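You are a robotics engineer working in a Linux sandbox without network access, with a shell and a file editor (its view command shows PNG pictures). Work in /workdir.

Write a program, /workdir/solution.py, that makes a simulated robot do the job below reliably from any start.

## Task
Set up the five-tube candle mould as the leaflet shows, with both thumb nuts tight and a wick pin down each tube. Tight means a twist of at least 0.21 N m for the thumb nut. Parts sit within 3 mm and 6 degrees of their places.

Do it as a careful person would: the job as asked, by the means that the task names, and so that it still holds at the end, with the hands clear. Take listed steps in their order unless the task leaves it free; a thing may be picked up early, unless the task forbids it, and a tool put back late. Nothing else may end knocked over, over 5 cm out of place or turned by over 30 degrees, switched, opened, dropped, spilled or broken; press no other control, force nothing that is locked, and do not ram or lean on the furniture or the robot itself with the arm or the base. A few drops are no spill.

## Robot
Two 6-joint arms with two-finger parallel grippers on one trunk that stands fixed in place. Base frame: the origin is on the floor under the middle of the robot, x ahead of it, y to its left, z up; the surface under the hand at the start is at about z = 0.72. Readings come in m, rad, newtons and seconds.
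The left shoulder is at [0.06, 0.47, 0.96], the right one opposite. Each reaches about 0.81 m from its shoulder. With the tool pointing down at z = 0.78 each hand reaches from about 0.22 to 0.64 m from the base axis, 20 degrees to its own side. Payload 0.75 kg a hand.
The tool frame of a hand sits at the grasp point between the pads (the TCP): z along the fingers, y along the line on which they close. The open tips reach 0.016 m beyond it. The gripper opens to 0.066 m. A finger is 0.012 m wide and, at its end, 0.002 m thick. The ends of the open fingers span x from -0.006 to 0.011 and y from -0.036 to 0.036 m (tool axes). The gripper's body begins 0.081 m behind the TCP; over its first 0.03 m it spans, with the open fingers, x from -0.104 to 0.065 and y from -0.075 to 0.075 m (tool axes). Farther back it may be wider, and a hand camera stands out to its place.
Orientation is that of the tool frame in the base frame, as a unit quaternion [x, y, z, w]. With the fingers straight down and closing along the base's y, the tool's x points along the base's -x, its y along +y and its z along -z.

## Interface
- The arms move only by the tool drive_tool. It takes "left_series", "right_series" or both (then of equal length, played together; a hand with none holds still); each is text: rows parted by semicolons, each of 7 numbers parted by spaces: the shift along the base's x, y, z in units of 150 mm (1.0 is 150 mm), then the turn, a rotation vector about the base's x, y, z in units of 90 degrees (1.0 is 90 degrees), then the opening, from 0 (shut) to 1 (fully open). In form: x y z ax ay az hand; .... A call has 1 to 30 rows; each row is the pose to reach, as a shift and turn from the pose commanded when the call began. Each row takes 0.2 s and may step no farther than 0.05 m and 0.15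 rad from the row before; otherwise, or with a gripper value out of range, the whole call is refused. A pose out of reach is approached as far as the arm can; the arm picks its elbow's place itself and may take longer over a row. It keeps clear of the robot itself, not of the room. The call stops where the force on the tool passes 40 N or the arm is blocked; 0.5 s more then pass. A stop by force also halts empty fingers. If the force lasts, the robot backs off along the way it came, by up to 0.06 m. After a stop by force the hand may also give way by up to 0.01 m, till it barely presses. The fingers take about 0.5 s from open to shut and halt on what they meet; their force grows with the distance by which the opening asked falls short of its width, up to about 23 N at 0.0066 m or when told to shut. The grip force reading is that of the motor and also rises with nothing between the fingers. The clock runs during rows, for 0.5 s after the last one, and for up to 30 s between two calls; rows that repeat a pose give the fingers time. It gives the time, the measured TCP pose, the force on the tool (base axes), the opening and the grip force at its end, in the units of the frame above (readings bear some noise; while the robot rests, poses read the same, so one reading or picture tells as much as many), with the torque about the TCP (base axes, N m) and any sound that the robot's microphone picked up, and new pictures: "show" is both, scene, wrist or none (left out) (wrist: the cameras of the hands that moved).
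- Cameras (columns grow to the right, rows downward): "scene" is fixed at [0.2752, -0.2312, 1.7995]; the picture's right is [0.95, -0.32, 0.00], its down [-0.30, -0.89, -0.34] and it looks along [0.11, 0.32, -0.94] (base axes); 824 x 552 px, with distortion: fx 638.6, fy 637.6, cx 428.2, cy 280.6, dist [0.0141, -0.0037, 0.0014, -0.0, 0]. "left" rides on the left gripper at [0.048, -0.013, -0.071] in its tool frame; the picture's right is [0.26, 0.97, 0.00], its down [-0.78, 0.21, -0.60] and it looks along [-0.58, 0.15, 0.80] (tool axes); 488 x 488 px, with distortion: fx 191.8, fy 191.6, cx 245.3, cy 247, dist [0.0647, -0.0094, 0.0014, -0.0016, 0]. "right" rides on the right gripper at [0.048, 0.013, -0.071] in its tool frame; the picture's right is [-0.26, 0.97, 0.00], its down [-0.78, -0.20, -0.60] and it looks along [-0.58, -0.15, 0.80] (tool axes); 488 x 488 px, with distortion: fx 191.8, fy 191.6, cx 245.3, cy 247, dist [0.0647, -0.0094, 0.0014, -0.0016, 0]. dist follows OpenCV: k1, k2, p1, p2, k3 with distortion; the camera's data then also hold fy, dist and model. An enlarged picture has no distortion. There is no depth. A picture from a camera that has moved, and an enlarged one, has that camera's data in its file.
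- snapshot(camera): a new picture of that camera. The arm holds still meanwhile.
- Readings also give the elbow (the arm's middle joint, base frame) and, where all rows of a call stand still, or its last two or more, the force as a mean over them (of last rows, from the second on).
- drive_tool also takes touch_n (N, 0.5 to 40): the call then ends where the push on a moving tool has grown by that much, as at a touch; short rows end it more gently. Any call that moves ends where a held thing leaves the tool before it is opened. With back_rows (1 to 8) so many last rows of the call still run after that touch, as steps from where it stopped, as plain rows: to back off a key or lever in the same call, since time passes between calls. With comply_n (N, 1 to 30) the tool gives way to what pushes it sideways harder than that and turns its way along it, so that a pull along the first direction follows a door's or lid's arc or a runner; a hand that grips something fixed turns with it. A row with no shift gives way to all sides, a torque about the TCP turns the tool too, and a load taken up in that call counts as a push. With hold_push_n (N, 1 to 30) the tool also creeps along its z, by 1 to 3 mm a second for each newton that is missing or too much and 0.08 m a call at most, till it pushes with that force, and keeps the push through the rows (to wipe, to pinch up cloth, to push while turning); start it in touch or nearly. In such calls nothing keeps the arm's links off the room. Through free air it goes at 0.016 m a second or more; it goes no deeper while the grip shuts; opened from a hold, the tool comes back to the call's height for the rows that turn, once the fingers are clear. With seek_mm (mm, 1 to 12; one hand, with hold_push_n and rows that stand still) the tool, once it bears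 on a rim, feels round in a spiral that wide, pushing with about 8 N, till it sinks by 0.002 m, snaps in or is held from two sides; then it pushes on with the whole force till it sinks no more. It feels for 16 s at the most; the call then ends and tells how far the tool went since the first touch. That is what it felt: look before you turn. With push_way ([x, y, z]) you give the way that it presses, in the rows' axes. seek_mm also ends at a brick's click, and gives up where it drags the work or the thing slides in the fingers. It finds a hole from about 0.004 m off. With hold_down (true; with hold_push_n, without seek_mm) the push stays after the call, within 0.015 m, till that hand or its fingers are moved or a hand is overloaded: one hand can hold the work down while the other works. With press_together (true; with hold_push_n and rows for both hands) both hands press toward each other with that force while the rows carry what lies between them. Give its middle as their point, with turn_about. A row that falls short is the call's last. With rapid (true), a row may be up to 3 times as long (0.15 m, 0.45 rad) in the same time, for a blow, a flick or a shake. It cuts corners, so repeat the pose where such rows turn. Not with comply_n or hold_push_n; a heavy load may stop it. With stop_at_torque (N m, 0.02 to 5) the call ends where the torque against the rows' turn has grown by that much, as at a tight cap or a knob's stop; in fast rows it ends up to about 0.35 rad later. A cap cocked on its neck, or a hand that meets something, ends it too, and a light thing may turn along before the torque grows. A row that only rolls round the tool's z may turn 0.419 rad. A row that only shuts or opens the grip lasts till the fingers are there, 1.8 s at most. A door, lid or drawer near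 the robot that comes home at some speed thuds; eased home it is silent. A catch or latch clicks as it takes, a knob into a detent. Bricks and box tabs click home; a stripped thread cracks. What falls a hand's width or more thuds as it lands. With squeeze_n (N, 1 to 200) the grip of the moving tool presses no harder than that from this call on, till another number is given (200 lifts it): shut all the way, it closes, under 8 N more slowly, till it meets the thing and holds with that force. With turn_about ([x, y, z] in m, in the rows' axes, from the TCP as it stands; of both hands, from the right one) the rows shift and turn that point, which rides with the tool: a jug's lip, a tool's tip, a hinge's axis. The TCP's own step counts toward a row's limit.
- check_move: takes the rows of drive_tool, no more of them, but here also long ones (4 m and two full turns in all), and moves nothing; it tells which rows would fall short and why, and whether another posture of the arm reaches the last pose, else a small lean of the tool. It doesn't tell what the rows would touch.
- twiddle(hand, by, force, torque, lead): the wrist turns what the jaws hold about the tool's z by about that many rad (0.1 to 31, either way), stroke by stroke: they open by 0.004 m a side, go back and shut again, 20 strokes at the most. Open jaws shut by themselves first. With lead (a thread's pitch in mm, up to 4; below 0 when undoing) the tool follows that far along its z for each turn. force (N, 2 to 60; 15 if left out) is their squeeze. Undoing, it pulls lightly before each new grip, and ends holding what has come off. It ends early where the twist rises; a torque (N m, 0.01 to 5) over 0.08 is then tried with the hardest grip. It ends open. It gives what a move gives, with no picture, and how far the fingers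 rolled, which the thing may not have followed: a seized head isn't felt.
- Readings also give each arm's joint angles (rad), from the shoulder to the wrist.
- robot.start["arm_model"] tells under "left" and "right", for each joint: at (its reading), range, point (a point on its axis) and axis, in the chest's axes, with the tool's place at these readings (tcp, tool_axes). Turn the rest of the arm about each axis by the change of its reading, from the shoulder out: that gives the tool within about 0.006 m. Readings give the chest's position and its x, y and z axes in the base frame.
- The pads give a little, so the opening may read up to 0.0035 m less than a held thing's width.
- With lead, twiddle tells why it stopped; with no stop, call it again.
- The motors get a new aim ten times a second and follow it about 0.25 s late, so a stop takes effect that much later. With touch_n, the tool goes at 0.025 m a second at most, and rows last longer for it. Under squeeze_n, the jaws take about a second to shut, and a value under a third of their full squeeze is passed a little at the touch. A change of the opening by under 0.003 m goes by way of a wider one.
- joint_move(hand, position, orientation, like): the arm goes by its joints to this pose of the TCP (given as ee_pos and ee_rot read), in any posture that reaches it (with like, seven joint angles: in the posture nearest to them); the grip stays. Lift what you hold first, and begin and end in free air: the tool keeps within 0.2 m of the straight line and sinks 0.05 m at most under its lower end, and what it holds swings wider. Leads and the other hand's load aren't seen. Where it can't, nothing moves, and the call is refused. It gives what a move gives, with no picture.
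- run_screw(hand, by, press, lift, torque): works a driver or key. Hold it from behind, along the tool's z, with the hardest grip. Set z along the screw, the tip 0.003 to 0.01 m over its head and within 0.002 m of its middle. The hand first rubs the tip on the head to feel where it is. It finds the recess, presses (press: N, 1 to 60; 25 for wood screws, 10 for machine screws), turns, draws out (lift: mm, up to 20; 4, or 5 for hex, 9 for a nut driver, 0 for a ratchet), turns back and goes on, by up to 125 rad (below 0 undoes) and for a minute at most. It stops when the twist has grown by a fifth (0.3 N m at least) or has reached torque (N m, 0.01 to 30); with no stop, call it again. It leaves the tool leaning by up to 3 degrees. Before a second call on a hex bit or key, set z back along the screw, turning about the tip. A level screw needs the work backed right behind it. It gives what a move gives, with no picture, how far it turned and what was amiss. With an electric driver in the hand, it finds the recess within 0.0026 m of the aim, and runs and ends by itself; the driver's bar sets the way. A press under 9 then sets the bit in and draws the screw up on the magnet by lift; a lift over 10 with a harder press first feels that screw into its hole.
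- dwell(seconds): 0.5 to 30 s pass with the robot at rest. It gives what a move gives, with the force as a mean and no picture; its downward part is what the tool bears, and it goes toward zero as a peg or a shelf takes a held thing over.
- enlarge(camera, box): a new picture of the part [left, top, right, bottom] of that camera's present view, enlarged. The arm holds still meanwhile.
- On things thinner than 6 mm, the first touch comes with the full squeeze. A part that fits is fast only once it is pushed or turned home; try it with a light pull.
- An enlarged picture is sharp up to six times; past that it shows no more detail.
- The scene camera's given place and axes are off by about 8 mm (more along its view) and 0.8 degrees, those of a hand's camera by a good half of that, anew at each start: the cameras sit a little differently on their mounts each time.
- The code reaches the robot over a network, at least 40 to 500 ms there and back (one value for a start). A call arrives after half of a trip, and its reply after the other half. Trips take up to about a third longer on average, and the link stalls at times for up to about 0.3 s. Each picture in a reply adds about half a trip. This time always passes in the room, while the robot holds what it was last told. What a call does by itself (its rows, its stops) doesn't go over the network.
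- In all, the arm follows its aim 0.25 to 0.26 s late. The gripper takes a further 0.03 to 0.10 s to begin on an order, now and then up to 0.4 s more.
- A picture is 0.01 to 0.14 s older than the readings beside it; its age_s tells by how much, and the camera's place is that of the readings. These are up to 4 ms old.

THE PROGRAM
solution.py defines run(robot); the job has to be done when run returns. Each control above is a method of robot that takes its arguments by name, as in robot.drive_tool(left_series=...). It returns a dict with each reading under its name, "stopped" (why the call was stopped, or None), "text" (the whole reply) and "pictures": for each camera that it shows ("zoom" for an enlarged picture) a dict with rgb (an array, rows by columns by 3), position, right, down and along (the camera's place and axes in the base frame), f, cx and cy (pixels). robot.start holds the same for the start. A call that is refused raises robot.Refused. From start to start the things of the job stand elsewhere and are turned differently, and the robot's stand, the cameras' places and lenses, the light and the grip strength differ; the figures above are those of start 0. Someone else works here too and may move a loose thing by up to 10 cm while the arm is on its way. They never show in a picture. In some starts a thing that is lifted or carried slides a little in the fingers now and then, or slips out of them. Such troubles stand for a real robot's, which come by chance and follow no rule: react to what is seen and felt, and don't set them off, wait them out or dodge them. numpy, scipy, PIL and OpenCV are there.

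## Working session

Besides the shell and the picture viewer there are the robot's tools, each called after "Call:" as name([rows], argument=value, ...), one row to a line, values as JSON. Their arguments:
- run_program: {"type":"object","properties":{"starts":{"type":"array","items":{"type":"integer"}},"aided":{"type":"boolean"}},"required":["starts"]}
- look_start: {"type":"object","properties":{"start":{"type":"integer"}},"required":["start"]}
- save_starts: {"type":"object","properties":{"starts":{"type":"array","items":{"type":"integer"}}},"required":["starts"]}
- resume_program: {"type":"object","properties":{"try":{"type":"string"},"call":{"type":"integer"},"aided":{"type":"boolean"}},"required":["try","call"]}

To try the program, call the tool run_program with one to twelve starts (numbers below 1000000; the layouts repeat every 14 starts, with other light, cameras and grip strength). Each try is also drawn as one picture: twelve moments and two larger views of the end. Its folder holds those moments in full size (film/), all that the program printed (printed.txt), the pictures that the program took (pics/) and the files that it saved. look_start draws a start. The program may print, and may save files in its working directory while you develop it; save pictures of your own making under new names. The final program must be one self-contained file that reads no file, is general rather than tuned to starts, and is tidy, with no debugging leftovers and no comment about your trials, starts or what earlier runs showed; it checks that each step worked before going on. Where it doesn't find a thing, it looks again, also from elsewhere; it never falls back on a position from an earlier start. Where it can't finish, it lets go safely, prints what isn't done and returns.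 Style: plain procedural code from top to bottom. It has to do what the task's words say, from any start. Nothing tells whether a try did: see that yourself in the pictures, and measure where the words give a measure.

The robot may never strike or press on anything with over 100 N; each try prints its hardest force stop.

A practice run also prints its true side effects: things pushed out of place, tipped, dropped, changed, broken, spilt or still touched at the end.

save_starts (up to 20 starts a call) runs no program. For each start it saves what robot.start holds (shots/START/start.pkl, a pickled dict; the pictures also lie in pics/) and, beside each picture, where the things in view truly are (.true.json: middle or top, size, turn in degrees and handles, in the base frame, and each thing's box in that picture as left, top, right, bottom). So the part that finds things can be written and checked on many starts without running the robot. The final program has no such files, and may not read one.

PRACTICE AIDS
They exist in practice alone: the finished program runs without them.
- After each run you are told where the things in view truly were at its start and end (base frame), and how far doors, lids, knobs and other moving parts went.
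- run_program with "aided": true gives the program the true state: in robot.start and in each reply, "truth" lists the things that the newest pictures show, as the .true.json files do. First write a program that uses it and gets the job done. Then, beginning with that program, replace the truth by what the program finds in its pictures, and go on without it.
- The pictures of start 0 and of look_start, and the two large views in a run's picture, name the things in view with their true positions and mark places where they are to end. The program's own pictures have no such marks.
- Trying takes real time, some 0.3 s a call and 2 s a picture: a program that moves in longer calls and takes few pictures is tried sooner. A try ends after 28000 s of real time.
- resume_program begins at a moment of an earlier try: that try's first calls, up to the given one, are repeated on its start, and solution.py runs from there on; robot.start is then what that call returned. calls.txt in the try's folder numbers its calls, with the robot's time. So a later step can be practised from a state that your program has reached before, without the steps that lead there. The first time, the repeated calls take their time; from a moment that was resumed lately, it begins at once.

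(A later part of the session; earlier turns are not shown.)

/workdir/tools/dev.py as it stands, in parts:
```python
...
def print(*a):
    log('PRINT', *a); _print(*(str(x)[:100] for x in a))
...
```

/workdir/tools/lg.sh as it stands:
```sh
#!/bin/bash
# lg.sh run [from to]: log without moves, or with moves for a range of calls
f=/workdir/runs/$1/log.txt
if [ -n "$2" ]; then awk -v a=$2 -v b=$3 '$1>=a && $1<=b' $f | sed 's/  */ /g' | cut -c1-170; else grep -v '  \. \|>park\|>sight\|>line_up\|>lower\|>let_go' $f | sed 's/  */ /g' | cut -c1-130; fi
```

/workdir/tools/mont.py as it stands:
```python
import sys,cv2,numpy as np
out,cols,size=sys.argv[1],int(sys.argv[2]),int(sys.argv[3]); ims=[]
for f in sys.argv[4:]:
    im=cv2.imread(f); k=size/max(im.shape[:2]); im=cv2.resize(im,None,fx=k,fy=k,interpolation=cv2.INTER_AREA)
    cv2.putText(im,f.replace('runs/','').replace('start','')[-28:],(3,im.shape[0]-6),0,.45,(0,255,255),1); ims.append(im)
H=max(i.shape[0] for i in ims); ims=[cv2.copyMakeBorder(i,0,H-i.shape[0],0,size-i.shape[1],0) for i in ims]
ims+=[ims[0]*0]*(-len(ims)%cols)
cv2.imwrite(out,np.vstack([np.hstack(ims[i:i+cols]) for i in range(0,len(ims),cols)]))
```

Call:
run_program(starts=[55,56,52], aided=true)

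```text
start 55: the program ran to its end; ended at 183 s after 151 calls; force stops 0; side effects: none; picture: runs/022_start55/film.png
truly, at the start (base frame, m): mould base middle [0.44, 0.106, 0.794], turned -97.0 degrees; tip seal middle [0.661, 0.43, 0.735], turned -25.0 degrees; mould tube middle [0.268, 0.359, 0.76], turned -126.0 degrees; wick pin middle [0.531, -0.133, 0.785], turned -72.0 degrees; tip seal middle [0.352, 0.26, 0.735], turned 103.0 degrees; mould tube middle [0.297, 0.265, 0.76], turned 147.0 degrees; wick pin middle [0.547, -0.181, 0.785], turned -72.0 degrees; tip seal middle [0.291, 0.072, 0.735], turned 123.0 degrees; mould tube middle [0.482, 0.413, 0.76], turned 100.0 degrees; wick pin middle [0.562, -0.229, 0.785], turned -72.0 degrees; tip seal middle [0.239, 0.31, 0.735], turned 78.0 degrees; mould tube middle [0.434, 0.353, 0.76], turned 175.0 degrees; wick pin middle [0.587, -0.142, 0.785], turned -72.0 degrees; tip seal middle [0.455, 0.523, 0.735], turned 161.0 degrees; mould tube middle [0.74, 0.46, 0.76], turned -75.0 degrees; wick pin middle [0.602, -0.19, 0.785], turned -72.0 degrees
truly, at the end (base frame, m): mould base middle [0.44, 0.106, 0.794], turned -97.0 degrees; tip seal middle [0.661, 0.43, 0.735], turned -25.0 degrees; mould tube middle [0.268, 0.359, 0.76], turned -126.0 degrees; wick pin middle [0.531, -0.133, 0.785], turned -72.0 degrees; tip seal middle [0.352, 0.26, 0.735], turned 103.0 degrees; mould tube middle [0.297, 0.265, 0.76], turned 147.0 degrees; wick pin middle [0.547, -0.181, 0.785], turned -72.0 degrees; tip seal middle [0.291, 0.072, 0.735], turned 123.0 degrees; mould tube middle [0.482, 0.413, 0.76], turned 100.0 degrees; wick pin middle [0.562, -0.229, 0.785], turned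 -72.0 degrees; tip seal middle [0.239, 0.31, 0.735], turned 78.0 degrees; mould tube middle [0.434, 0.353, 0.76], turned 175.0 degrees; wick pin middle [0.587, -0.142, 0.785], turned -72.0 degrees; tip seal middle [0.455, 0.523, 0.735], turned 161.0 degrees; mould tube middle [0.74, 0.46, 0.76], turned -75.0 degrees; wick pin middle [0.602, -0.19, 0.785], turned -72.0 degrees
real 85 cpu 1 sim 183

start 56: the program ran to its end; ended at 172 s after 151 calls; force stops 0; side effects: none; picture: runs/022_start56/film.png
truly, at the start (base frame, m): mould base middle [0.51, 0.097, 0.794], turned -89.0 degrees; tip seal middle [0.51, 0.387, 0.735], turned 94.0 degrees; mould tube middle [0.714, 0.343, 0.76], turned -38.0 degrees; wick pin middle [0.524, -0.13, 0.785], turned -73.0 degrees; tip seal middle [0.25, 0.338, 0.735], turned 48.0 degrees; mould tube middle [0.699, 0.148, 0.76], turned 11.0 degrees; wick pin middle [0.539, -0.178, 0.785], turned -73.0 degrees; tip seal middle [0.521, 0.505, 0.735], turned -43.0 degrees; mould tube middle [0.383, 0.104, 0.76], turned 86.0 degrees; wick pin middle [0.554, -0.226, 0.785], turned -73.0 degrees; tip seal middle [0.696, 0.512, 0.735], turned 121.0 degrees; mould tube middle [0.421, 0.162, 0.76], turned -114.0 degrees; wick pin middle [0.579, -0.139, 0.785], turned -73.0 degrees; tip seal middle [0.315, 0.288, 0.735], turned -57.0 degrees; mould tube middle [0.392, 0.255, 0.76], turned 150.0 degrees; wick pin middle [0.594, -0.187, 0.785], turned -73.0 degrees
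truly, at the end (base frame, m): mould base middle [0.51, 0.097, 0.794], turned -89.0 degrees; tip seal middle [0.51, 0.387, 0.735], turned 94.0 degrees; mould tube middle [0.714, 0.343, 0.76], turned -38.0 degrees; wick pin middle [0.524, -0.13, 0.785], turned -73.0 degrees; tip seal middle [0.25, 0.338, 0.735], turned 48.0 degrees; mould tube middle [0.699, 0.148, 0.76], turned 11.0 degrees; wick pin middle [0.539, -0.178, 0.785], turned -73.0 degrees; tip seal middle [0.521, 0.505, 0.735], turned -43.0 degrees; mould tube middle [0.383, 0.104, 0.76], turned 86.0 degrees; wick pin middle [0.554, -0.226, 0.785], turned -73.0 degrees; tip seal middle [0.696, 0.512, 0.735], turned 121.0 degrees; mould tube middle [0.421, 0.162, 0.76], turned -114.0 degrees; wick pin middle [0.579, -0.139, 0.785], turned -73.0 degrees; tip seal middle [0.315, 0.288, 0.735], turned -57.0 degrees; mould tube middle [0.392, 0.255, 0.76], turned 150.0 degrees; wick pin middle [0.594, -0.187, 0.785], turned -73.0 degrees
real 81 cpu 1 sim 172

start 52: the program ran to its end; ended at 176 s after 151 calls; force stops 0; side effects: none; picture: runs/022_start52/film.png
truly, at the start (base frame, m): mould base middle [0.387, 0.059, 0.794], turned -104.0 degrees; tip seal middle [0.248, 0.239, 0.735], turned -176.0 degrees; mould tube middle [0.475, 0.472, 0.76], turned -102.0 degrees; wick pin middle [0.516, -0.123, 0.785], turned -96.0 degrees; tip seal middle [0.395, 0.283, 0.735], turned -102.0 degrees; mould tube middle [0.603, 0.484, 0.76], turned 137.0 degrees; wick pin middle [0.512, -0.172, 0.785], turned -96.0 degrees; tip seal middle [0.455, 0.247, 0.735], turned 67.0 degrees; mould tube middle [0.74, 0.332, 0.76], turned -45.0 degrees; wick pin middle [0.507, -0.222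, 0.785], turned -96.0 degrees; tip seal middle [0.401, 0.409, 0.735], turned -166.0 degrees; mould tube middle [0.542, 0.348, 0.764], turned 67.0 degrees; wick pin middle [0.564, -0.152, 0.785], turned -96.0 degrees; tip seal middle [0.739, 0.265, 0.735], turned -89.0 degrees; mould tube middle [0.332, 0.351, 0.76], turned 41.0 degrees; wick pin middle [0.559, -0.202, 0.785], turned -96.0 degrees
truly, at the end (base frame, m): mould base middle [0.387, 0.059, 0.794], turned -104.0 degrees; tip seal middle [0.248, 0.239, 0.735], turned -176.0 degrees; mould tube middle [0.475, 0.472, 0.76], turned -102.0 degrees; wick pin middle [0.516, -0.123, 0.785], turned -96.0 degrees; tip seal middle [0.395, 0.283, 0.735], turned -102.0 degrees; mould tube middle [0.603, 0.484, 0.76], turned 137.0 degrees; wick pin middle [0.512, -0.172, 0.785], turned -96.0 degrees; tip seal middle [0.455, 0.247, 0.735], turned 67.0 degrees; mould tube middle [0.74, 0.332, 0.76], turned -45.0 degrees; wick pin middle [0.507, -0.222, 0.785], turned -96.0 degrees; tip seal middle [0.401, 0.409, 0.735], turned -166.0 degrees; mould tube middle [0.542, 0.348, 0.764], turned 67.0 degrees; wick pin middle [0.564, -0.152, 0.785], turned -96.0 degrees; tip seal middle [0.739, 0.265, 0.735], turned -89.0 degrees; mould tube middle [0.332, 0.351, 0.76], turned 41.0 degrees; wick pin middle [0.559, -0.202, 0.785], turned -96.0 degrees
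real 83 cpu 1 sim 176
```

```bash
cd /workdir; python3 - <<'E'
import pickle,numpy as np
np.set_printoptions(precision=1,suppress=True,linewidth=200)
R=pickle.load(open('runs/022_start55/R.pkl','rb'))
for r in R[1:38]: print('%-5s'%r['tag'],'want',r['want'][1:3]*1e3,'cmd',r['cmd'][1:3]*1e3,'got',r['got'][1:3]*1e3,r['s1'][1:3],np.round(r['F']))
for s in (55,56,52):
    R=pickle.load(open('runs/022_start%d/R.pkl'%s,'rb'))
    for lo,hi in ((0,.8),(.8,1.2),(1.2,2)):
        print(s,lo,*['%s %s sd%s'%(t,e.mean(0),e.std(0)) for t in ('up','ten','down','wrist') for e in [np.array([(r['got']-r['want'])[1:3]*1e3 for r in R if r['tag']==t and lo<r['q'][2]<hi])]])
E
```

```text
up    want [ 14.6 -12.9] cmd [ 14.5 -12.9] got [ 8.3 -4.2] [ 1. -1.] [-11. -13.  -2.]
ten   want [6.  5.2] cmd [ 6.  15.6] got [ 9.7 -0.3] [1. 1.] [-2. -1.  2.]
down  want [ 0.7 30.3] cmd [ 0.7 30.3] got [ 5.2 28.7] [1. 1.] [4. 6. 3.]
wrist want [-0.  0.] cmd [-0.  0.] got [-0.7  1.9] [1. 1.] [-8. -8. -1.]
wrist want [ 0. -0.] cmd [ 0. -0.] got [1.1 1.5] [1. 1.] [4. 6. 1.]
wrist want [-0.  0.] cmd [-0.  0.] got [-0.  -0.4] [1. 1.] [-10. -13.  -2.]
up    want [ -9.  -40.2] cmd [-36.4 -50.6] got [ -7.7 -50.4] [-1. -1.] [ 0. -0. -4.]
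ten   want [-1.6 24.1] cmd [-1.6 34.5] got [-9.6 29.6] [-1.  1.] [ 4.  3. -0.]
down  want [ 1.4 40.9] cmd [28.8 40.9] got [ 2.8 49.2] [1. 1.] [ -8. -10.   0.]
wrist want [ 0. -0.] cmd [-0. -0.] got [0.7 0.5] [1. 1.] [4. 4. 3.]
wrist want [0. 0.] cmd [-0.  0.] got [-0.2  0.5] [1. 1.] [-4. -6.  0.]
wrist want [-0.  0.] cmd [-0.  0.] got [ 4.1 -4.5] [1. 1.] [-11. -15.  -1.]
up    want [  0.8 -65.1] cmd [  0.8 -75.5] got [  4.  -81.9] [ 1. -1.] [-12. -14.  -2.]
ten   want [-3.5 30.7] cmd [-30.9  41.1] got [-3.8 32.8] [-1.  1.] [13. 17.  1.]
down  want [ 0.9 30.1] cmd [26.5 30.1] got [ 1.7 55.9] [0.9 1. ] [ 2.  4. -0.]
wrist want [ 0. -0.] cmd [ 0. -0.] got [ 0.3 -0.6] [0.9 1. ] [-5. -6. -2.]
wrist want [ 0. -0.] cmd [-0. -0.] got [-0.8 -3.3] [0.9 1. ] [ -9. -10.  -2.]
wrist want [0. 0.] cmd [0. 0.] got [ 0.3 -1.2] [0.9 1. ] [-3. -4. -1.]
up    want [ -0.9 -66.8] cmd [ -7.3 -77.2] got [-11.1 -75.2] [ 0.4 -1. ] [-10. -12.  -2.]
ten   want [ 9.9 22.3] cmd [18.1 32.7] got [16.1 13.5] [1. 1.] [3. 2. 3.]
down  want [ 0.6 28.8] cmd [ 0.6 28.8] got [ 3.4 24.7] [1. 1.] [2. 1. 3.]
wrist want [-0. -0.] cmd [ 0. -0.] got [0.6 7.8] [1. 1.] [5. 5. 2.]
wrist want [-0.  0.] cmd [0. 0.] got [-0.7  2.9] [1. 1.] [0. 0. 1.]
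wrist want [ 0. -0.] cmd [-0. -0.] got [ 4.9 -9.1] [1. 1.] [5. 5. 3.]
up    want [-14.2 -31.4] cmd [-41.6 -41.8] got [-19.9 -41.6] [-1. -1.] [12. 16.  0.]
ten   want [ 5.4 24.1] cmd [32.8 34.5] got [ 7.7 40.1] [1. 1.] [-10. -12.  -1.]
down  want [ 0.5 11.4] cmd [ 0.5 11.4] got [ 5.8 -2.2] [1. 1.] [-3. -4.  0.]
wrist want [ 0. -0.] cmd [ 0. -0.] got [0.6 2.7] [1. 1.] [4. 5. 2.]
wrist want [-0.  0.] cmd [0. 0.] got [-0.1  1.7] [1. 1.] [2. 2. 2.]
wrist want [ 0. -0.] cmd [-0. -0.] got [-0.5  1.3] [1. 1.] [2. 2. 0.]
up    want [ -7.9 -33.4] cmd [-35.4 -43.8] got [-12.1 -52.3] [-1. -1.] [8. 9. 0.]
ten   want [ 3.9 32.8] cmd [31.4 43.2] got [ 8.9 46.3] [1. 1.] [-11. -12.  -2.]
down  want [0.4 9.5] cmd [0.4 9.5] got [ 2.1 -0.4] [1. 1.] [2. 3. 3.]
wrist want [ 0. -0.] cmd [-0. -0.] got [3.8 0.7] [1. 1.] [-12. -13.  -0.]
wrist want [-0. -0.] cmd [-0. -0.] got [2.4 0.4] [1. 1.] [5. 7. 3.]
wrist want [-0. -0.] cmd [-0. -0.] got [-1.8  4. ] [1. 1.] [-10. -10.  -2.]
up    want [-11.2 -32.2] cmd [-38.6 -42.6] got [-14.1 -35.3] [-1. -1.] [ 1. -0. -4.]
55 0 up [-3.7 -7.8] sd[4.  8.1] ten [1.2 2.4] sd[4.2 8.9] down [2.6 0.6] sd[ 1.7 12.5] wrist [0.8 0.5] sd[1.6 3.1]
55 0.8 up [-0.3 -2.2] sd[2.8 6. ] ten [-1.9  0.7] sd[2.5 3.1] down [ 1.2 -6.9] sd[2.7 7. ] wrist [0.5 2.5] sd[0.8 3.2]
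55 1.2 up [-0.1  0.2] sd[2.3 4.1] ten [-2.3 -2.2] sd[3.1 2.4] down [ 0.2 -1.8] sd[3.9 3.4] wrist [0.7 1.4] sd[1.1 1.9]
56 0 up [ 0.4 -9.8] sd[ 5.3 19.1] ten [-2.2  1.6] sd[ 6.  17.8] down [1.4 1.6] sd[ 3.5 11.5] wrist [0.9 1.1] sd[2.  5.3]
56 0.8 up [-2.1 -4.4] sd[1.7 7.7] ten [-2.4  2.9] sd[2.2 7.4] down [ 2.5 -6. ] sd[2.3 6.2] wrist [1.1 2.3] sd[1.7 3.8]
56 1.2 up [-0.4  1.1] sd[3.3 3.6] ten [-2.7  0.4] sd[2.6 3.4] down [ 0.2 -2.2] sd[2.3 4.6] wrist [1.  0.5] sd[1.3 1.1]
52 0 up [-1.2 -3.7] sd[ 3.5 10.4] ten [-2.6  4.7] sd[ 5.3 14.9] down [ 1.9 -0.1] sd[ 6.4 15.5] wrist [ 1.2 -0.9] sd[1.9 4. ]
52 0.8 up [-0.7 -3.9] sd[3.9 8. ] ten [-1.8 -0.5] sd[2.  5.5] down [-0.6  2. ] sd[4.8 7.2] wrist [1.1 0.7] sd[1.6 2.2]
52 1.2 up [ 1.4 -3.5] sd[3.1 4.4] ten [-1.6  1.1] sd[1.5 3.7] down [-1.3 -2. ] sd[2.8 4.3] wrist [0.6 1.3] sd[1.1 1.7]
```

```bash
cd /workdir; tools/lg.sh 021_start53 | awk '$1>=413 && $1<=443' | cut -c1-100; tools/lg.sh 021_start56 | awk '$1>=1500 && $1<=1600' | grep -v "SET\|find_m" | cut -c1-100; python3 tools/mont.py /tmp/m.png 3 600 runs/021_start53/f09{1,2,4}.jpg runs/021_start56/f30{0,2,3}.jpg
```

```text
 413 594.0 fit f088 score 0.67 n 107 d [-0.2 0.6 0.9 -0.4 0.4 -0. ]
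 413 594.0 STEP tube
 413 594.0 >take right tube@[549. 15. 720.] [547.4 11.6 792.6]/40
 418 607.5 fit f089 score 0.62 n 150 d [-0.5 0.8 0.8 0.2 0.1 -0. ]
 420 609.1 fit f090 score 0.56 n 150 d [ 0.1 -0. -0.1 -0. 0. -0. ]
 427 616.6 fit f091 score 0.69 n 122 d [ 1.3 0.2 0.5 0.3 -1.2 0. ]
 427 616.6 >set_in right -80
 430 621.5 fit f092 score 0.66 n 123 d [-0.1 -0.2 -0.2 -0.5 0.2 0. ]
 432 623.9 fit f093 score 0.52 n 256 d [ 0.4 -0.5 1. 0.1 -0. 0.2]
 433 623.9 fit f094 score 0.60 n 123 d [-1.9 -5.3 5.3 -4.9 1.7 0.1]
 443 633.3 PRINT Setback: the right hand does not get to its place
 443 633.3 >survey
1500 2422.4 fit f297 score 0.57 n 56 d [-0.1 0.4 -0.3 0. 0. -0. ]
1500 2422.4 STEP pin
1500 2422.4 >take left pin@[523. 52. 749.] [515.4 54.5 876.2]/32
1504 2433.7 fit f298 score 0.62 n 56 d [-1.6 1.9 -0. 1.2 0.7 0. ]
1506 2435.3 fit f299 score 0.67 n 56 d [ 0.4 0.2 0. 0.1 -0.2 -0. ]
1518 2451.8 fit f300 score 0.62 n 118 d [-4.6 3.7 0.9 1.6 2.1 -0. ]
1518 2451.8 >set_in left 40
1521 2455.2 fit f301 score 0.63 n 122 d [-0.4 0.3 -1.1 0.1 0.1 -0. ]
1523 2456.8 fit f302 score 0.56 n 1093 d [ 0.7 -1.2 -0.8 -0.1 -0.1 -0.3]
1525 2458.8 fit f303 score 0.64 n 123 d [ 0.7 -0.4 -1.3 -0.3 -0.5 0. ]
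1530 2465.7 PRINT Setback: the left hand does not get to its place
1530 2465.7 >survey
1542 2471.7 STOCK gone new missing []
1542 2471.7 >set_in left 40
1544 2479.0 fit f304 score 0.66 n 127 d [ 3.3 -4.5 -1.8 -2.4 -1.8 0. ]
1546 2480.6 fit f305 score 0.54 n 1121 d [ 0.9 -0.6 -0.1 -0.1 -0.1 -0.1]
1548 2482.7 fit f306 score 0.64 n 125 d [-0. 0.1 0.3 0. 0.1 -0. ]
1560 2499.9 <lower -13.26
1561 2499.9 fit f307 score 0.49 n 1011 d [-0.4 0. 0.3 -0.2 -0.1 -0. ]
1576 2529.2 <lower 4.02
1578 2531.0 fit f308 score 0.49 n 1028 d [ 0.1 -0.8 -0.2 -0.2 -0. 0.1]
1592 2559.7 <lower 2.74
1592 2559.7 <lower_pin 2.74
1595 2563.7 >check_seat left pin@[519. 134. 752.] 40
1596 2563.7 fit f309 score 0.63 n 70 d [-0.4 0.3 -3.1 -0.4 -0.3 -0. ]
1596 2563.7 STEP pin
1596 2563.7 >plan_halt pin@[ 541. -180. 725.] [517.8 93. 749.7]/0
1596 2563.7 <plan_halt {cost=14.12 hand=right spot=[518.2 53. 749.7]/0}
1596 2563.7 >take right pin@[ 541. -180. 725.] [ 537.3 -180. 851.6]/44
1600 2576.3 fit f310 score 0.70 n 98 d [ 2.9 1.3 0.6 0.9 -0.5 -0. ]
```

View /tmp/m.png

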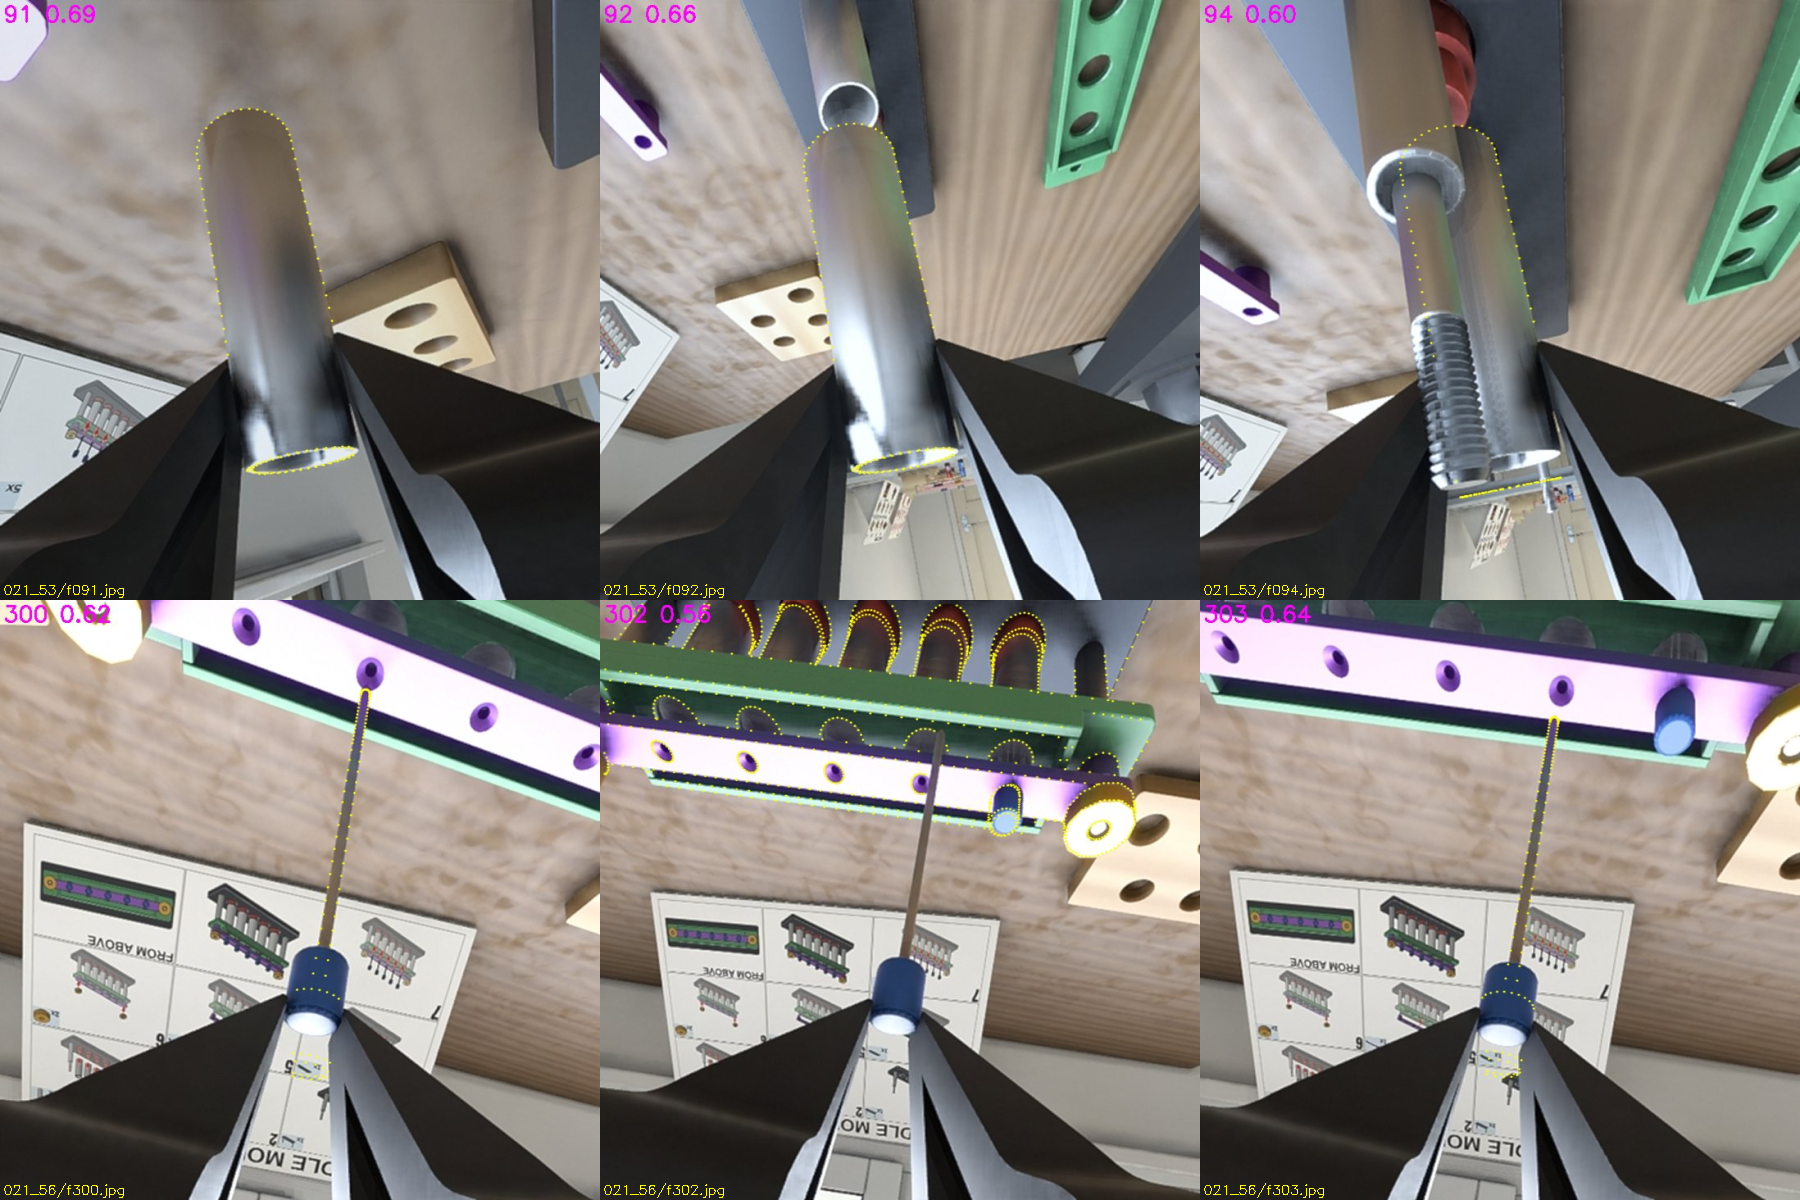

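```bash
cd /workdir; tools/lg.sh 021_start56 1506 1517 | cut -c1-130; tools/lg.sh 021_start62 969 993 | grep -v "SET\|find_m\|park" | cut -c1-150;  tools/lg.sh 021_start62 1125 1191 | grep -v "SET\|find_m\|park" | cut -c1-130
```

```text
1506 2435.3 fit f299 score 0.67 n 56 d [ 0.4 0.2 0. 0.1 -0.2 -0. ]
1506 2435.3 >line_up left [515.6 54. 876.2]/32 ([ 3. 0. 10.]) 0 1.00 [-0. 0.02 1. ]
1507 2436.9 . dr l [514.9 53.9 883.5] e [-0.8 -0.3 -2.6] [ 0.1 0.1 -0.2] F [-2. 2. 2.] Mz -0.02 g 26.8 f 0 
1508 2438.4 . dr l [514.6 53.7 878.9] e [-0.3 -0.2 1.9] [-0.1 -0.1 -0.1] F [ 0. -0. 2.] Mz 0.0 g 26.8 f 0 
1509 2439.2 . dr l [514.9 54.6 875.1] e [-0.5 0.7 -2.1] [0.2 0.3 0.2] F [-4. 6. 2.] Mz -0.08 g 26.8 f 0 
1510 2441.2 . dr l [514. 53.5 875.2] e [-1.4 -0.5 -2.1] [0.3 0.3 0. ] F [-5. 6. 2.] Mz -0.06 g 12.4 f 3 
1511 2442.8 . dr l [516.3 54.1 889.3] e [ 0.6 0.1 -1.9] [ 0.3 -0.1 0.1] F [-0. -1. -6.] Mz 0.0 g 12.4 f 2 
1512 2444.4 . dr l [516.5 55. 911.4] e [0.9 1. 0.2] [-0.2 0.2 -0.1] F [ 1. -2. -5.] Mz 0.03 g 12.4 f 2 
1513 2446.0 . dr l [516.3 54. 930.4] e [ 0.7 0.1 -0.8] [ 0.2 -0.1 0.3] F [ 1. -0. -5.] Mz 0.01 g 12.4 f 2 
1514 2447.6 . dr l [515.3 53. 953.7] e [-0.4 -0.9 2.5] [-0.4 -0.1 -0.2] F [ 4. -4. -4.] Mz 0.06 g 12.4 f 2 
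1515 2449.2 . dr l [514.9 54.5 967.3] e [-0.7 0.5 -3.8] [0.2 0.2 0.1] F [-0. -1. -2.] Mz 0.06 g 12.4 f 2 
1516 2450.8 . dr l [515.8 54.9 990.2] e [ 0.2 0.9 -1. ] [ 0.1 0.2 -0.1] F [-8. 9. -5.] Mz 0.02 g 12.4 f 2 
1517 2451.8 . dr l [516.4 55. 994.8] e [0.8 1. 3.6] [0.1 0.1 0.1] F [-6. 7. -1.] Mz 0.06 g 11.8 f 32 
1517 2451.8 >sight_held left
 969 1577.2 . dr r [ 574.8 -145. 873.8] e [ 1.1 -0.7 0. ] [-0.1 -0.3 0. ] F [2. 0. 4.] Mz 0.02 g 27.1 f 0 
 970 1577.2 fit f187 score 0.65 n 97 d [-0.1 -0.1 -0.2 -0.1 0.1 0. ]
 970 1577.2 >line_up right [ 574.2 -144.5 851.5]/32 ([ 3. 0. 10.]) 0 1.00 [-0.01 0.01 1. ]
 971 1578.9 . dr r [ 574.7 -144. 861.8] e [0.6 0.4 0.2] [-0.1 0.1 0. ] F [ 2. -0. 3.] Mz 0.08 g 27.1 f 0 
 972 1580.6 . dr r [ 573.6 -144.2 852.8] e [-1.1 -0.2 0.5] [0. 0. 0.1] F [1. 0. 2.] Mz 0.06 g 27.1 f 0 
 973 1583.2 . dr r [ 572. -145. 849.] e [-2.7 -1.1 -3.3] [-0.1 0.5 -0. ] F [-2. -1. 3.] Mz 0.05 g 12.9 f 2 
 974 1584.8 . dr r [ 576.2 -143.3 868.4] e [2. 1.2 1.9] [ 0.2 -0.4 -0.1] F [ 6. 5. -3.] Mz -0.03 g 12.7 f 2 
 975 1587.4 . dr r [ 572.7 -145. 887. ] e [-1.4 -0.4 0.4] [-0. 0.2 0.1] F [-4. -2. -1.] Mz 0.0 g 0.2 f 0 stopped in row 5 (right hand): the held thing
 976 1588.5 . dr r [ 572.8 -144.9 887.1] e [-1.4 -0.4 0.5] [-0. 0.3 0.1] F [-3. -3. -1.] Mz 0.03 g 0.2 f 0 
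 976 1588.5 PRINT Setback: the pin has left the fingers
 976 1588.5 >survey
 977 1590.1 . dr r [ 572.4 -145.3 886.7] e [-1.8 -0.8 0.2] [-0.3 0.4 0.1] F [-5. -3. -0.] Mz 0.03 g 10.2 f 0 
 978 1591.6 . dr r [ 570.1 -146.8 902.3] e [ -2.3 -1.5 -12.7] [-0.2 0.8 -0.4] F [ 2. 1. -5.] Mz -0.03 g 10.2 f 0 
 979 1592.4 . dr r [ 572. -145.3 913.8] e [-0.3 0. -1.2] [-0.3 0.4 0.3] F [ 1. 0. -5.] Mz -0.05 g 10.2 f 0 
 980 1597.6 . dr r [ 57.9 -196.2 1002.6] e [-2.1 3.8 2.6] [0.6 0. 0.1] F [2. 7. 1.] Mz -0.06 g 10.2 f 0 
 990 1597.6 STOCK gone new missing ['pin']
 990 1597.6 >look_closer [ 576.93 -145.22 786.93] 106.00
 991 1615.4 . dr r [ 523.2 -178.4 985.6] e [-0.1 0.6 -1.3] [-0.1 0.2 0.1] F [-13. -7. -4.] Mz -0.01 g 65.9 f 0 
 992 1615.4 fit f188 score 0.74 n 92 d [-0.3 1.3 -0.3 1. 0.5 -0. ]
 992 1615.4 fit f189 score 0.67 n 96 d [ 0.2 0.1 -0.4 0.3 0.2 0. ]
 992 1615.4 fit f190 score 0.64 n 96 d [ 0.3 0. -0.3 0.3 0.3 0. ]
 992 1615.4 fit f191 score 0.72 n 93 d [-1.1 2.3 -1.3 1.4 0.5 -0. ]
 992 1615.4 fit f192 score 0.03 n 30 d [ 0.1 -1.7 -0.3 -0.3 0.1 0. ]
 992 1615.4 fit f193 score 0.09 n 22 d [ 5.1 -5.1 -0.7 0. 0.7 -0. ]
 992 1615.4 fit f194 score 0.04 n 18 d [ 0.1 0.5 0.3 -0.3 -0. 0. ]
 992 1615.4 fit f195 score 0.29 n 38 d [ 0.5 -0.3 -1. -0.2 0.3 0. ]
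 992 1615.4 fit f196 score 0.27 n 41 d [-0. -0.5 -0.4 0. 1.3 -0. ]
 992 1615.4 STOCK gone new pin@[ 577. -143. 724.]/2 missing []
 992 1615.4 STEP pin
 992 1615.4 >plan_halt pin@[ 577. -143. 724.] [454.8 151.7 749.9]/0
 992 1615.4 <plan_halt {cost=9.28 hand=right spot=[447.5 31.9 749.9]/0}
 992 1615.4 >take right pin@[ 577. -143. 724.] [ 575.8 -147.3 851.3]/30
 993 1623.2 . dr r [ 576.3 -148.5 916.3] e [ 0.5 -1.1 1.1] [-0.2 0.2 0.1] F [12. 8. -1.] Mz 0.07 g 26.9 f 0 
1125 1812.5 . dr r [448.7 104.7 960.5] e [ 0.5 -0.6 -4. ] [-0.1 0.5 -0.3] F [ -6. -10. -1.] Mz 0.0 g 11.1 f 28 
1126 1814.4 . dr r [449.2 105.7 950.2] e [0.4 0.6 1.7] [-0. -0.4 0.1] F [2. 3. 3.] Mz 0.05 g 11.2 f 29 
1127 1815.8 . dr r [449.2 105.7 949. ] e [ 0. -0. 2.8] [ 0.1 -0. -0.1] F [ 1. -0. 5.] Mz 0.0 g 11.2 f 29 
1128 1818.8 . dr r [448.5 105.4 944.9] e [-0.7 -0.3 -4.1] [-0.2 0.1 0. ] F [-1. -1. 2.] Mz 0.08 g 11.2 f 28 
1129 1820.7 . dr r [448.9 106.2 936.2] e [0.4 0.7 3.4] [ 0. -0.2 0.1] F [ 1. -0. 4.] Mz -0.03 g 11.2 f 29 
1130 1821.5 . dr r [449.1 106.2 932.6] e [ 0.2 0. -1. ] [-0.1 0.1 -0.1] F [-1. -3. 3.] Mz 0.0 g 11.2 f 29 
1131 1823.2 . dr r [448.7 105.6 920.9] e [-0.1 -0.3 0.2] [ 0.3 0. -0.3] F [-0. 1. 3.] Mz -0.01 g 11.2 f 29 
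1132 1825.0 . dr r [448.9 105.9 909. ] e [0.1 0.4 0.1] [-0.2 -0.1 0.1] F [1. 2. 3.] Mz -0.04 g 11.2 f 28 
1132 1825.0 <lower -18.61
1132 1825.0 >sight_mould right [452.5 111.6 856.2]/0
1133 1825.0 fit f219 score 0.38 n 470 d [ 0.1 0.8 0.4 0.2 -0.1 -0.1]
1133 1825.0 >lower right [447.1 106.3 876. ]/49 ([ 3. 0. 10.])
1134 1827.1 . dr r [448.6 105.5 904.7] e [ 1.1 -0.7 -0.4] [ 0.4 -0. -0.2] F [0. 1. 3.] Mz -0.07 g 11.2 f 29 
1135 1828.5 . dr r [448.9 105.5 900.8] e [ 1.3 -0.5 0.1] [-0.4 -0.4 0.2] F [-1. -3. 2.] Mz -0.01 g 11.2 f 29 
1136 1829.9 . dr r [449.4 104.6 898.2] e [ 1.7 -1.4 1.4] [ 0.4 -0.1 -0.1] F [4. 3. 3.] Mz -0.03 g 11.2 f 28 
1137 1831.4 . dr r [449.7 104.7 895.4] e [ 1.9 -1.1 1.2] [-0. -0. -0.1] F [2. 0. 3.] Mz 0.02 g 11.1 f 28 
1138 1832.8 . dr r [450.1 104.3 891.6] e [ 2. -1.4 0.1] [-0.2 -0.3 -0.2] F [3. 1. 4.] Mz 0.0 g 11.1 f 28 
1139 1834.3 . dr r [450.7 104.1 887.1] e [ 2.5 -1.5 -0.5] [-0. 0.3 -0.2] F [2. 1. 4.] Mz -0.08 g 11.1 f 28 
1140 1835.7 . dr r [450.6 104. 883.6] e [ 2.1 -1.4 0.5] [-0.2 -0.7 0.2] F [2. 0. 4.] Mz 0.0 g 11.2 f 29 
1141 1837.2 . dr r [450.9 104.1 883.1] e [ 2.3 -1.2 3.5] [ 0.2 -0.1 -0.3] F [-2. -5. 6.] Mz 0.02 g 12.3 f 29 
1142 1840.2 . dr r [450.8 104.4 882.7] e [-0.1 0.2 -0.4] [ 0.4 0.6 -0.4] F [-2. -8. 6.] Mz 0.04 g 12.3 f 29 
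1143 1841.0 . dr r [450.8 104.4 882.7] e [-0. 0.1 2.3] [-0. -0.1 0. ] F [ 1. -3. 7.] Mz -0.05 g 12.1 f 29 
1144 1844.1 . dr r [451. 104.4 882.2] e [ 0.2 -0. -0.5] [ 0.1 -0.2 0. ] F [ 1. -3. 7.] Mz 0.01 g 12.1 f 29 
1145 1847.3 . dr r [450.9 104.1 881.7] e [-0.1 -0.3 -0.5] [-0.1 -0.2 0.1] F [ 2. -2. 8.] Mz -0.09 g 12.0 f 29 
1146 1850.4 . dr r [450.8 104.3 880.7] e [-0.1 0.2 -1. ] [-0.1 -0.1 0.3] F [ 2. -1. 6.] Mz -0.05 g 12.0 f 29 
1147 1853.4 . dr r [451.3 104.9 879.9] e [ 0.5 0.5 -0.8] [ 0.1 -0.2 0.1] F [2. 1. 7.] Mz -0.05 g 11.9 f 30 
1148 1854.2 . dr r [451.3 104.9 879.9] e [0.1 0. 2.8] [ 0.1 0.1 -0.1] F [ 0. -4. 6.] Mz 0.05 g 12.0 f 29 
1148 1854.2 <lower 3.87
1148 1854.2 <lower_pin 3.87
1148 1854.2 >let_go right
1149 1855.1 . dr r [451.2 104.7 880. ] e [-0.1 -0.2 -1.9] [-0. 0.2 0.2] F [ 3. 3. -2.] Mz -0.03 g 12.0 f 30 
1150 1856.3 . dr r [447.3 107.1 879.7] e [-4. 2.2 -2.2] [ 0.4 0.7 -0. ] F [ 4. 2. -3.] Mz 0.0 g 20.2 f 1 
1151 1858.0 . dr r [445.9 104.8 888.7] e [-7.4 2.1 -9. ] [-0.7 0.5 0.6] F [ 3. 3. -5.] Mz 0.0 g 20.0 f 0 
1152 1859.4 . dr r [448.6 106.2 898.2] e [-4.7 3.6 0.6] [-0.2 0. 0.2] F [ 0. 1. -5.] Mz 0.08 g 19.9 f 0 
1153 1861.5 . dr r [452.2 103.9 932. ] e [-1.1 1.2 -0.7] [-0.1 0. 0.3] F [-0. 2. -6.] Mz -0.06 g 19.9 f 0 
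1153 1861.5 >check_seat right pin@[441. 124. 756.] 40
1154 1861.5 fit f220 score 0.38 n 71 d [ 0.2 -0.1 2.5 -0. 0.4 0. ]
1154 1861.5 fit f221 score 0.42 n 72 d [-0.7 -1.1 3.1 -0.8 0.5 0. ]
1154 1861.5 fit f222 score 0.22 n 70 d [-0.5 -1.6 0.5 0.2 -0.5 -0. ]
1154 1861.5 fit f223 score 0.45 n 72 d [-1.1 -4.5 4. -0.8 0.1 -0. ]
1154 1861.5 fit f224 score 0.45 n 72 d [-1.4 -4. 0.6 -0.8 0. -0. ]
1154 1861.5 fit f225 score 0.39 n 72 d [-1.6 -2.9 -2.7 -0.5 -0.1 -0. ]
1154 1861.5 fit f226 score 0.08 n 74 d [-2.5 -2.1 -2.6 -0.7 0.1 0. ]
1154 1861.5 fit f227 score 0.10 n 78 d [-0.4 0.1 -0.5 0.1 0. -0. ]
1154 1861.5 fit f228 score 0.07 n 80 d [ 1. 1.2 -0.2 0.4 -0.4 0. ]
1154 1861.5 fit f229 score 0.06 n 82 d [-0.4 -0.4 -0.1 -0.2 0.2 -0. ]
1154 1861.5 fit f230 score 0.13 n 84 d [ 2.3 2.2 -0.2 0.7 -0.8 0. ]
1154 1861.5 fit f231 score 0.11 n 86 d [ 1.9 1.3 0.6 0.4 -0.5 0. ]
1154 1861.5 PRINT Setback: the pin does not sit in its place
1154 1861.5 >survey
1155 1867.2 . dr r [ 61.7 -200.3 1004.6] e [ 1.7 -0.3 4.6] [ 0.7 0.1 -0.3] F [1. 7. 2.] Mz -0.11 g 19.9 f 0 
1165 1867.2 STOCK gone new missing []
1165 1867.2 STEP pin
1165 1867.2 >take left pin@[455. 112. 759.] [456.9 109.7 885.2]/5
1166 1876.6 . dr l [458.5 108.7 912.9] e [ 1.7 -1. -0.4] [0.3 0.4 0.4] F [-9. 7. 0.] Mz -0.02 g 26.4 f 0 
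1167 1877.7 . dr l [458.4 109.1 933.9] e [ 1.6 -0.5 -1.3] [0.1 0.1 0.3] F [ 5. -5. -2.] Mz 0.09 g 26.4 f 0 
1168 1877.7 fit f232 score 0.57 n 69 d [-0.9 5.1 0.5 2.6 0.6 0. ]
1169 1879.5 . dr l [457.4 109.6 909.1] e [ 0.4 -0.3 1.5] [-0.2 -0.2 0. ] F [ 1. -0. 4.] Mz 0.09 g 26.4 f 0 
1170 1879.5 fit f233 score 0.62 n 69 d [ 0.9 3.7 -0.3 1.9 -0.5 0. ]
1170 1879.5 >line_up left [457.1 109.7 885.2]/5 ([ 3. 0. 10.]) 0 1.00 [-0. -0. 1.]
1171 1881.2 . dr l [456.1 110.5 895.5] e [-0.9 0.9 0.3] [-0.1 -0. -0.2] F [0. 0. 3.] Mz 0.07 g 26.4 f 0 
1172 1882.8 . dr l [457.3 109.3 885.5] e [ 0.4 -0.6 -0.9] [ 0.2 0.3 -0. ] F [-1. 1. 2.] Mz 0.03 g 26.4 f 0 
1173 1885.4 . dr l [456. 109.9 883. ] e [-0.9 0. -3.5] [ 0.5 0.2 -0.2] F [-6. 5. 1.] Mz -0.08 g 12.5 f 4 
1174 1887.7 . dr l [456.4 109.3 903.1] e [-0.6 -0.4 2.9] [-0.5 -0.1 0.3] F [ 5. -4. 2.] Mz 0.01 g 0.0 f 0 stopped in row 5 (left h
1175 1888.7 . dr l [456.4 109.4 903. ] e [-0.7 -0.3 2.7] [-0.5 -0.1 0.3] F [ 5. -5. 2.] Mz 0.02 g 0.0 f 0 
1175 1888.7 PRINT Setback: the pin has left the fingers
1175 1888.7 >survey
1176 1890.0 . dr l [456.3 109.8 902.9] e [-0.8 0.1 2.7] [-0.3 -0.1 0.2] F [-2. 2. -1.] Mz -0.03 g 9.9 f 0 
1177 1890.8 . dr l [454.1 112. 904.9] e [-2.2 2.2 -8.4] [0.7 0.7 0. ] F [-2. 2. -3.] Mz -0.07 g 9.9 f 0 
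1178 1895.3 . dr l [ 59.3 197.6 998.1] e [-0.7 -2.4 -1.9] [ 0.2 0.1 -0. ] F [ 1. -8. 2.] Mz 0.06 g 9.9 f 0 
1188 1895.3 STOCK gone new missing ['pin']
1188 1895.3 >look_closer [452.74 109.64 828.67] 106.00
1189 1911.0 . dr l [421.7 137.4 990.7] e [-1.6 0.7 -0.8] [ 0.3 -0. -0.4] F [-9. 7. -2.] Mz -0.01 g 65.8 f 0 
1190 1911.0 fit f234 score 0.48 n 34 d [-0.2 -0.6 0.1 -0.5 -0.3 -0. ]
1190 1911.0 fit f235 score 0.09 n 107 d [ 1.2 -2.6 -0. 0.3 0.1 0. ]
1190 1911.0 fit f236 score 0.00 n 34 d [ 0. 0. 0. -0. -0. -0.]
1190 1911.0 fit f237 score 0.00 n 26 d [ 0. 0. 0. -0. -0. 0.]
1190 1911.0 fit f238 score 0.06 n 61 d [-0.1 -0.4 0.3 -0.3 0. 0. ]
1190 1911.0 fit f239 score 0.06 n 41 d [-4.1 -6.3 0.2 -0.1 0.4 0. ]
1190 1911.0 fit f240 score 0.29 n 38 d [-1.2 1.2 -0.2 0. 0.3 0. ]
1190 1911.0 fit f241 score 0.17 n 40 d [ 0.2 0. -0.5 -0. 0. -0. ]
1190 1911.0 fit f242 score 0.27 n 40 d [-0.4 0.1 0. 0.1 0.2 0. ]
1190 1911.0 fit f243 score 0.20 n 40 d [-0.3 0.8 -1. 0.1 0.2 -0. ]
1190 1911.0 fit f244 score 0.26 n 42 d [ 0.9 -0.3 -0.9 -0.3 -0.2 0. ]
1190 1911.0 fit f245 score 0.13 n 44 d [-0.4 0.7 0.1 0.3 0.2 -0. ]
1190 1911.0 fit f246 score 0.12 n 44 d [ 0.1 0.2 -0.1 -0. -0.1 -0. ]
1190 1911.0 fit f247 score 0.14 n 47 d [ 0.5 -1.9 -0.5 -0.8 -0. -0. ]
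1190 1911.0 fit f248 score 0.09 n 38 d [-0.2 0.6 0.1 0.2 0. -0. ]
1190 1911.0 fit f249 score 0.09 n 36 d [ 0.6 -1.2 0.1 -0.5 -0.3 -0. ]
1190 1911.0 fit f250 score 0.15 n 70 d [-1.9 1.3 0.2 0.2 0.4 0. ]
1190 1911.0 fit f251 score 0.14 n 70 d [-0.3 -0.2 -0. -0.1 0.2 -0. ]
1190 1911.0 fit f252 score 0.15 n 70 d [ 0.4 0.3 -0. 0.2 -0.1 -0. ]
1190 1911.0 fit f253 score 0.15 n 72 d [ 0.7 -0.4 0.3 0. -0.2 0. ]
1190 1911.0 fit f254 score 0.14 n 74 d [ 0.7 -0.5 0.2 -0.1 -0.4 0. ]
1190 1911.0 fit f255 score 0.15 n 76 d [ 1.3 -0.3 -0.3 -0.2 -0.5 0. ]
1190 1911.0 fit f256 score 0.16 n 78 d [ 1.1 -1.1 -0.4 -0.5 -0.4 -0. ]
1190 1911.0 fit f257 score 0.10 n 80 d [ 0.7 -0.7 0.5 -0. -0.3 -0. ]
1190 1911.0 fit f258 score 0.14 n 82 d [ 0.2 -0.7 1. 0.1 -0.2 -0. ]
1190 1911.0 fit f259 score 0.15 n 84 d [ 0.4 -1.6 0. -0.7 -0.2 -0. ]
1190 1911.0 fit f260 score 0.29 n 70 d [-0. 0.6 -0.4 0.1 0.1 -0. ]
1190 1911.0 fit f261 score 0.27 n 70 d [ 0.2 -0.5 -0.3 -0.4 -0.1 0. ]
1190 1911.0 fit f262 score 0.30 n 70 d [ 0.7 -1.2 -0.1 -0.5 -0.4 0. ]
1190 1911.0 fit f263 score 0.60 n 70 d [-0.9 -2.4 1.3 -0.6 -0. -0. ]
1190 1911.0 fit f264 score 0.60 n 72 d [-0.5 -1.9 -0. -0.9 0. -0. ]
1190 1911.0 fit f265 score 0.52 n 74 d [ 0.6 1.9 -0.9 0.7 -0.3 0. ]
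1190 1911.0 fit f266 score 0.44 n 74 d [ 0.5 1.1 -1.7 -0.1 -0.1 0. ]
1190 1911.0 fit f267 score 0.24 n 76 d [-0.1 0.7 -0.9 -0. 0.1 -0. ]
1190 1911.0 fit f268 score 0.17 n 80 d [-0.4 -0.3 0.6 0. -0.1 -0. ]
1190 1911.0 fit f269 score 0.18 n 82 d [-0.2 0.1 0.2 0.2 0.2 0. ]
1190 1911.0 STOCK gone new pin@[454. 111. 764.]/1 missing []
1190 1911.0 STEP pin
1190 1911.0 >take left pin@[454. 111. 764.] [454.8 109.2 890.1]/3
1191 1916.2 . dr l [457. 106.4 915.6] e [ 2.3 -2.8 2.5] [-0.5 -0.3 -0.1] F [-5. 4. 2.] Mz 0.05 g 26.8 f 0 
```

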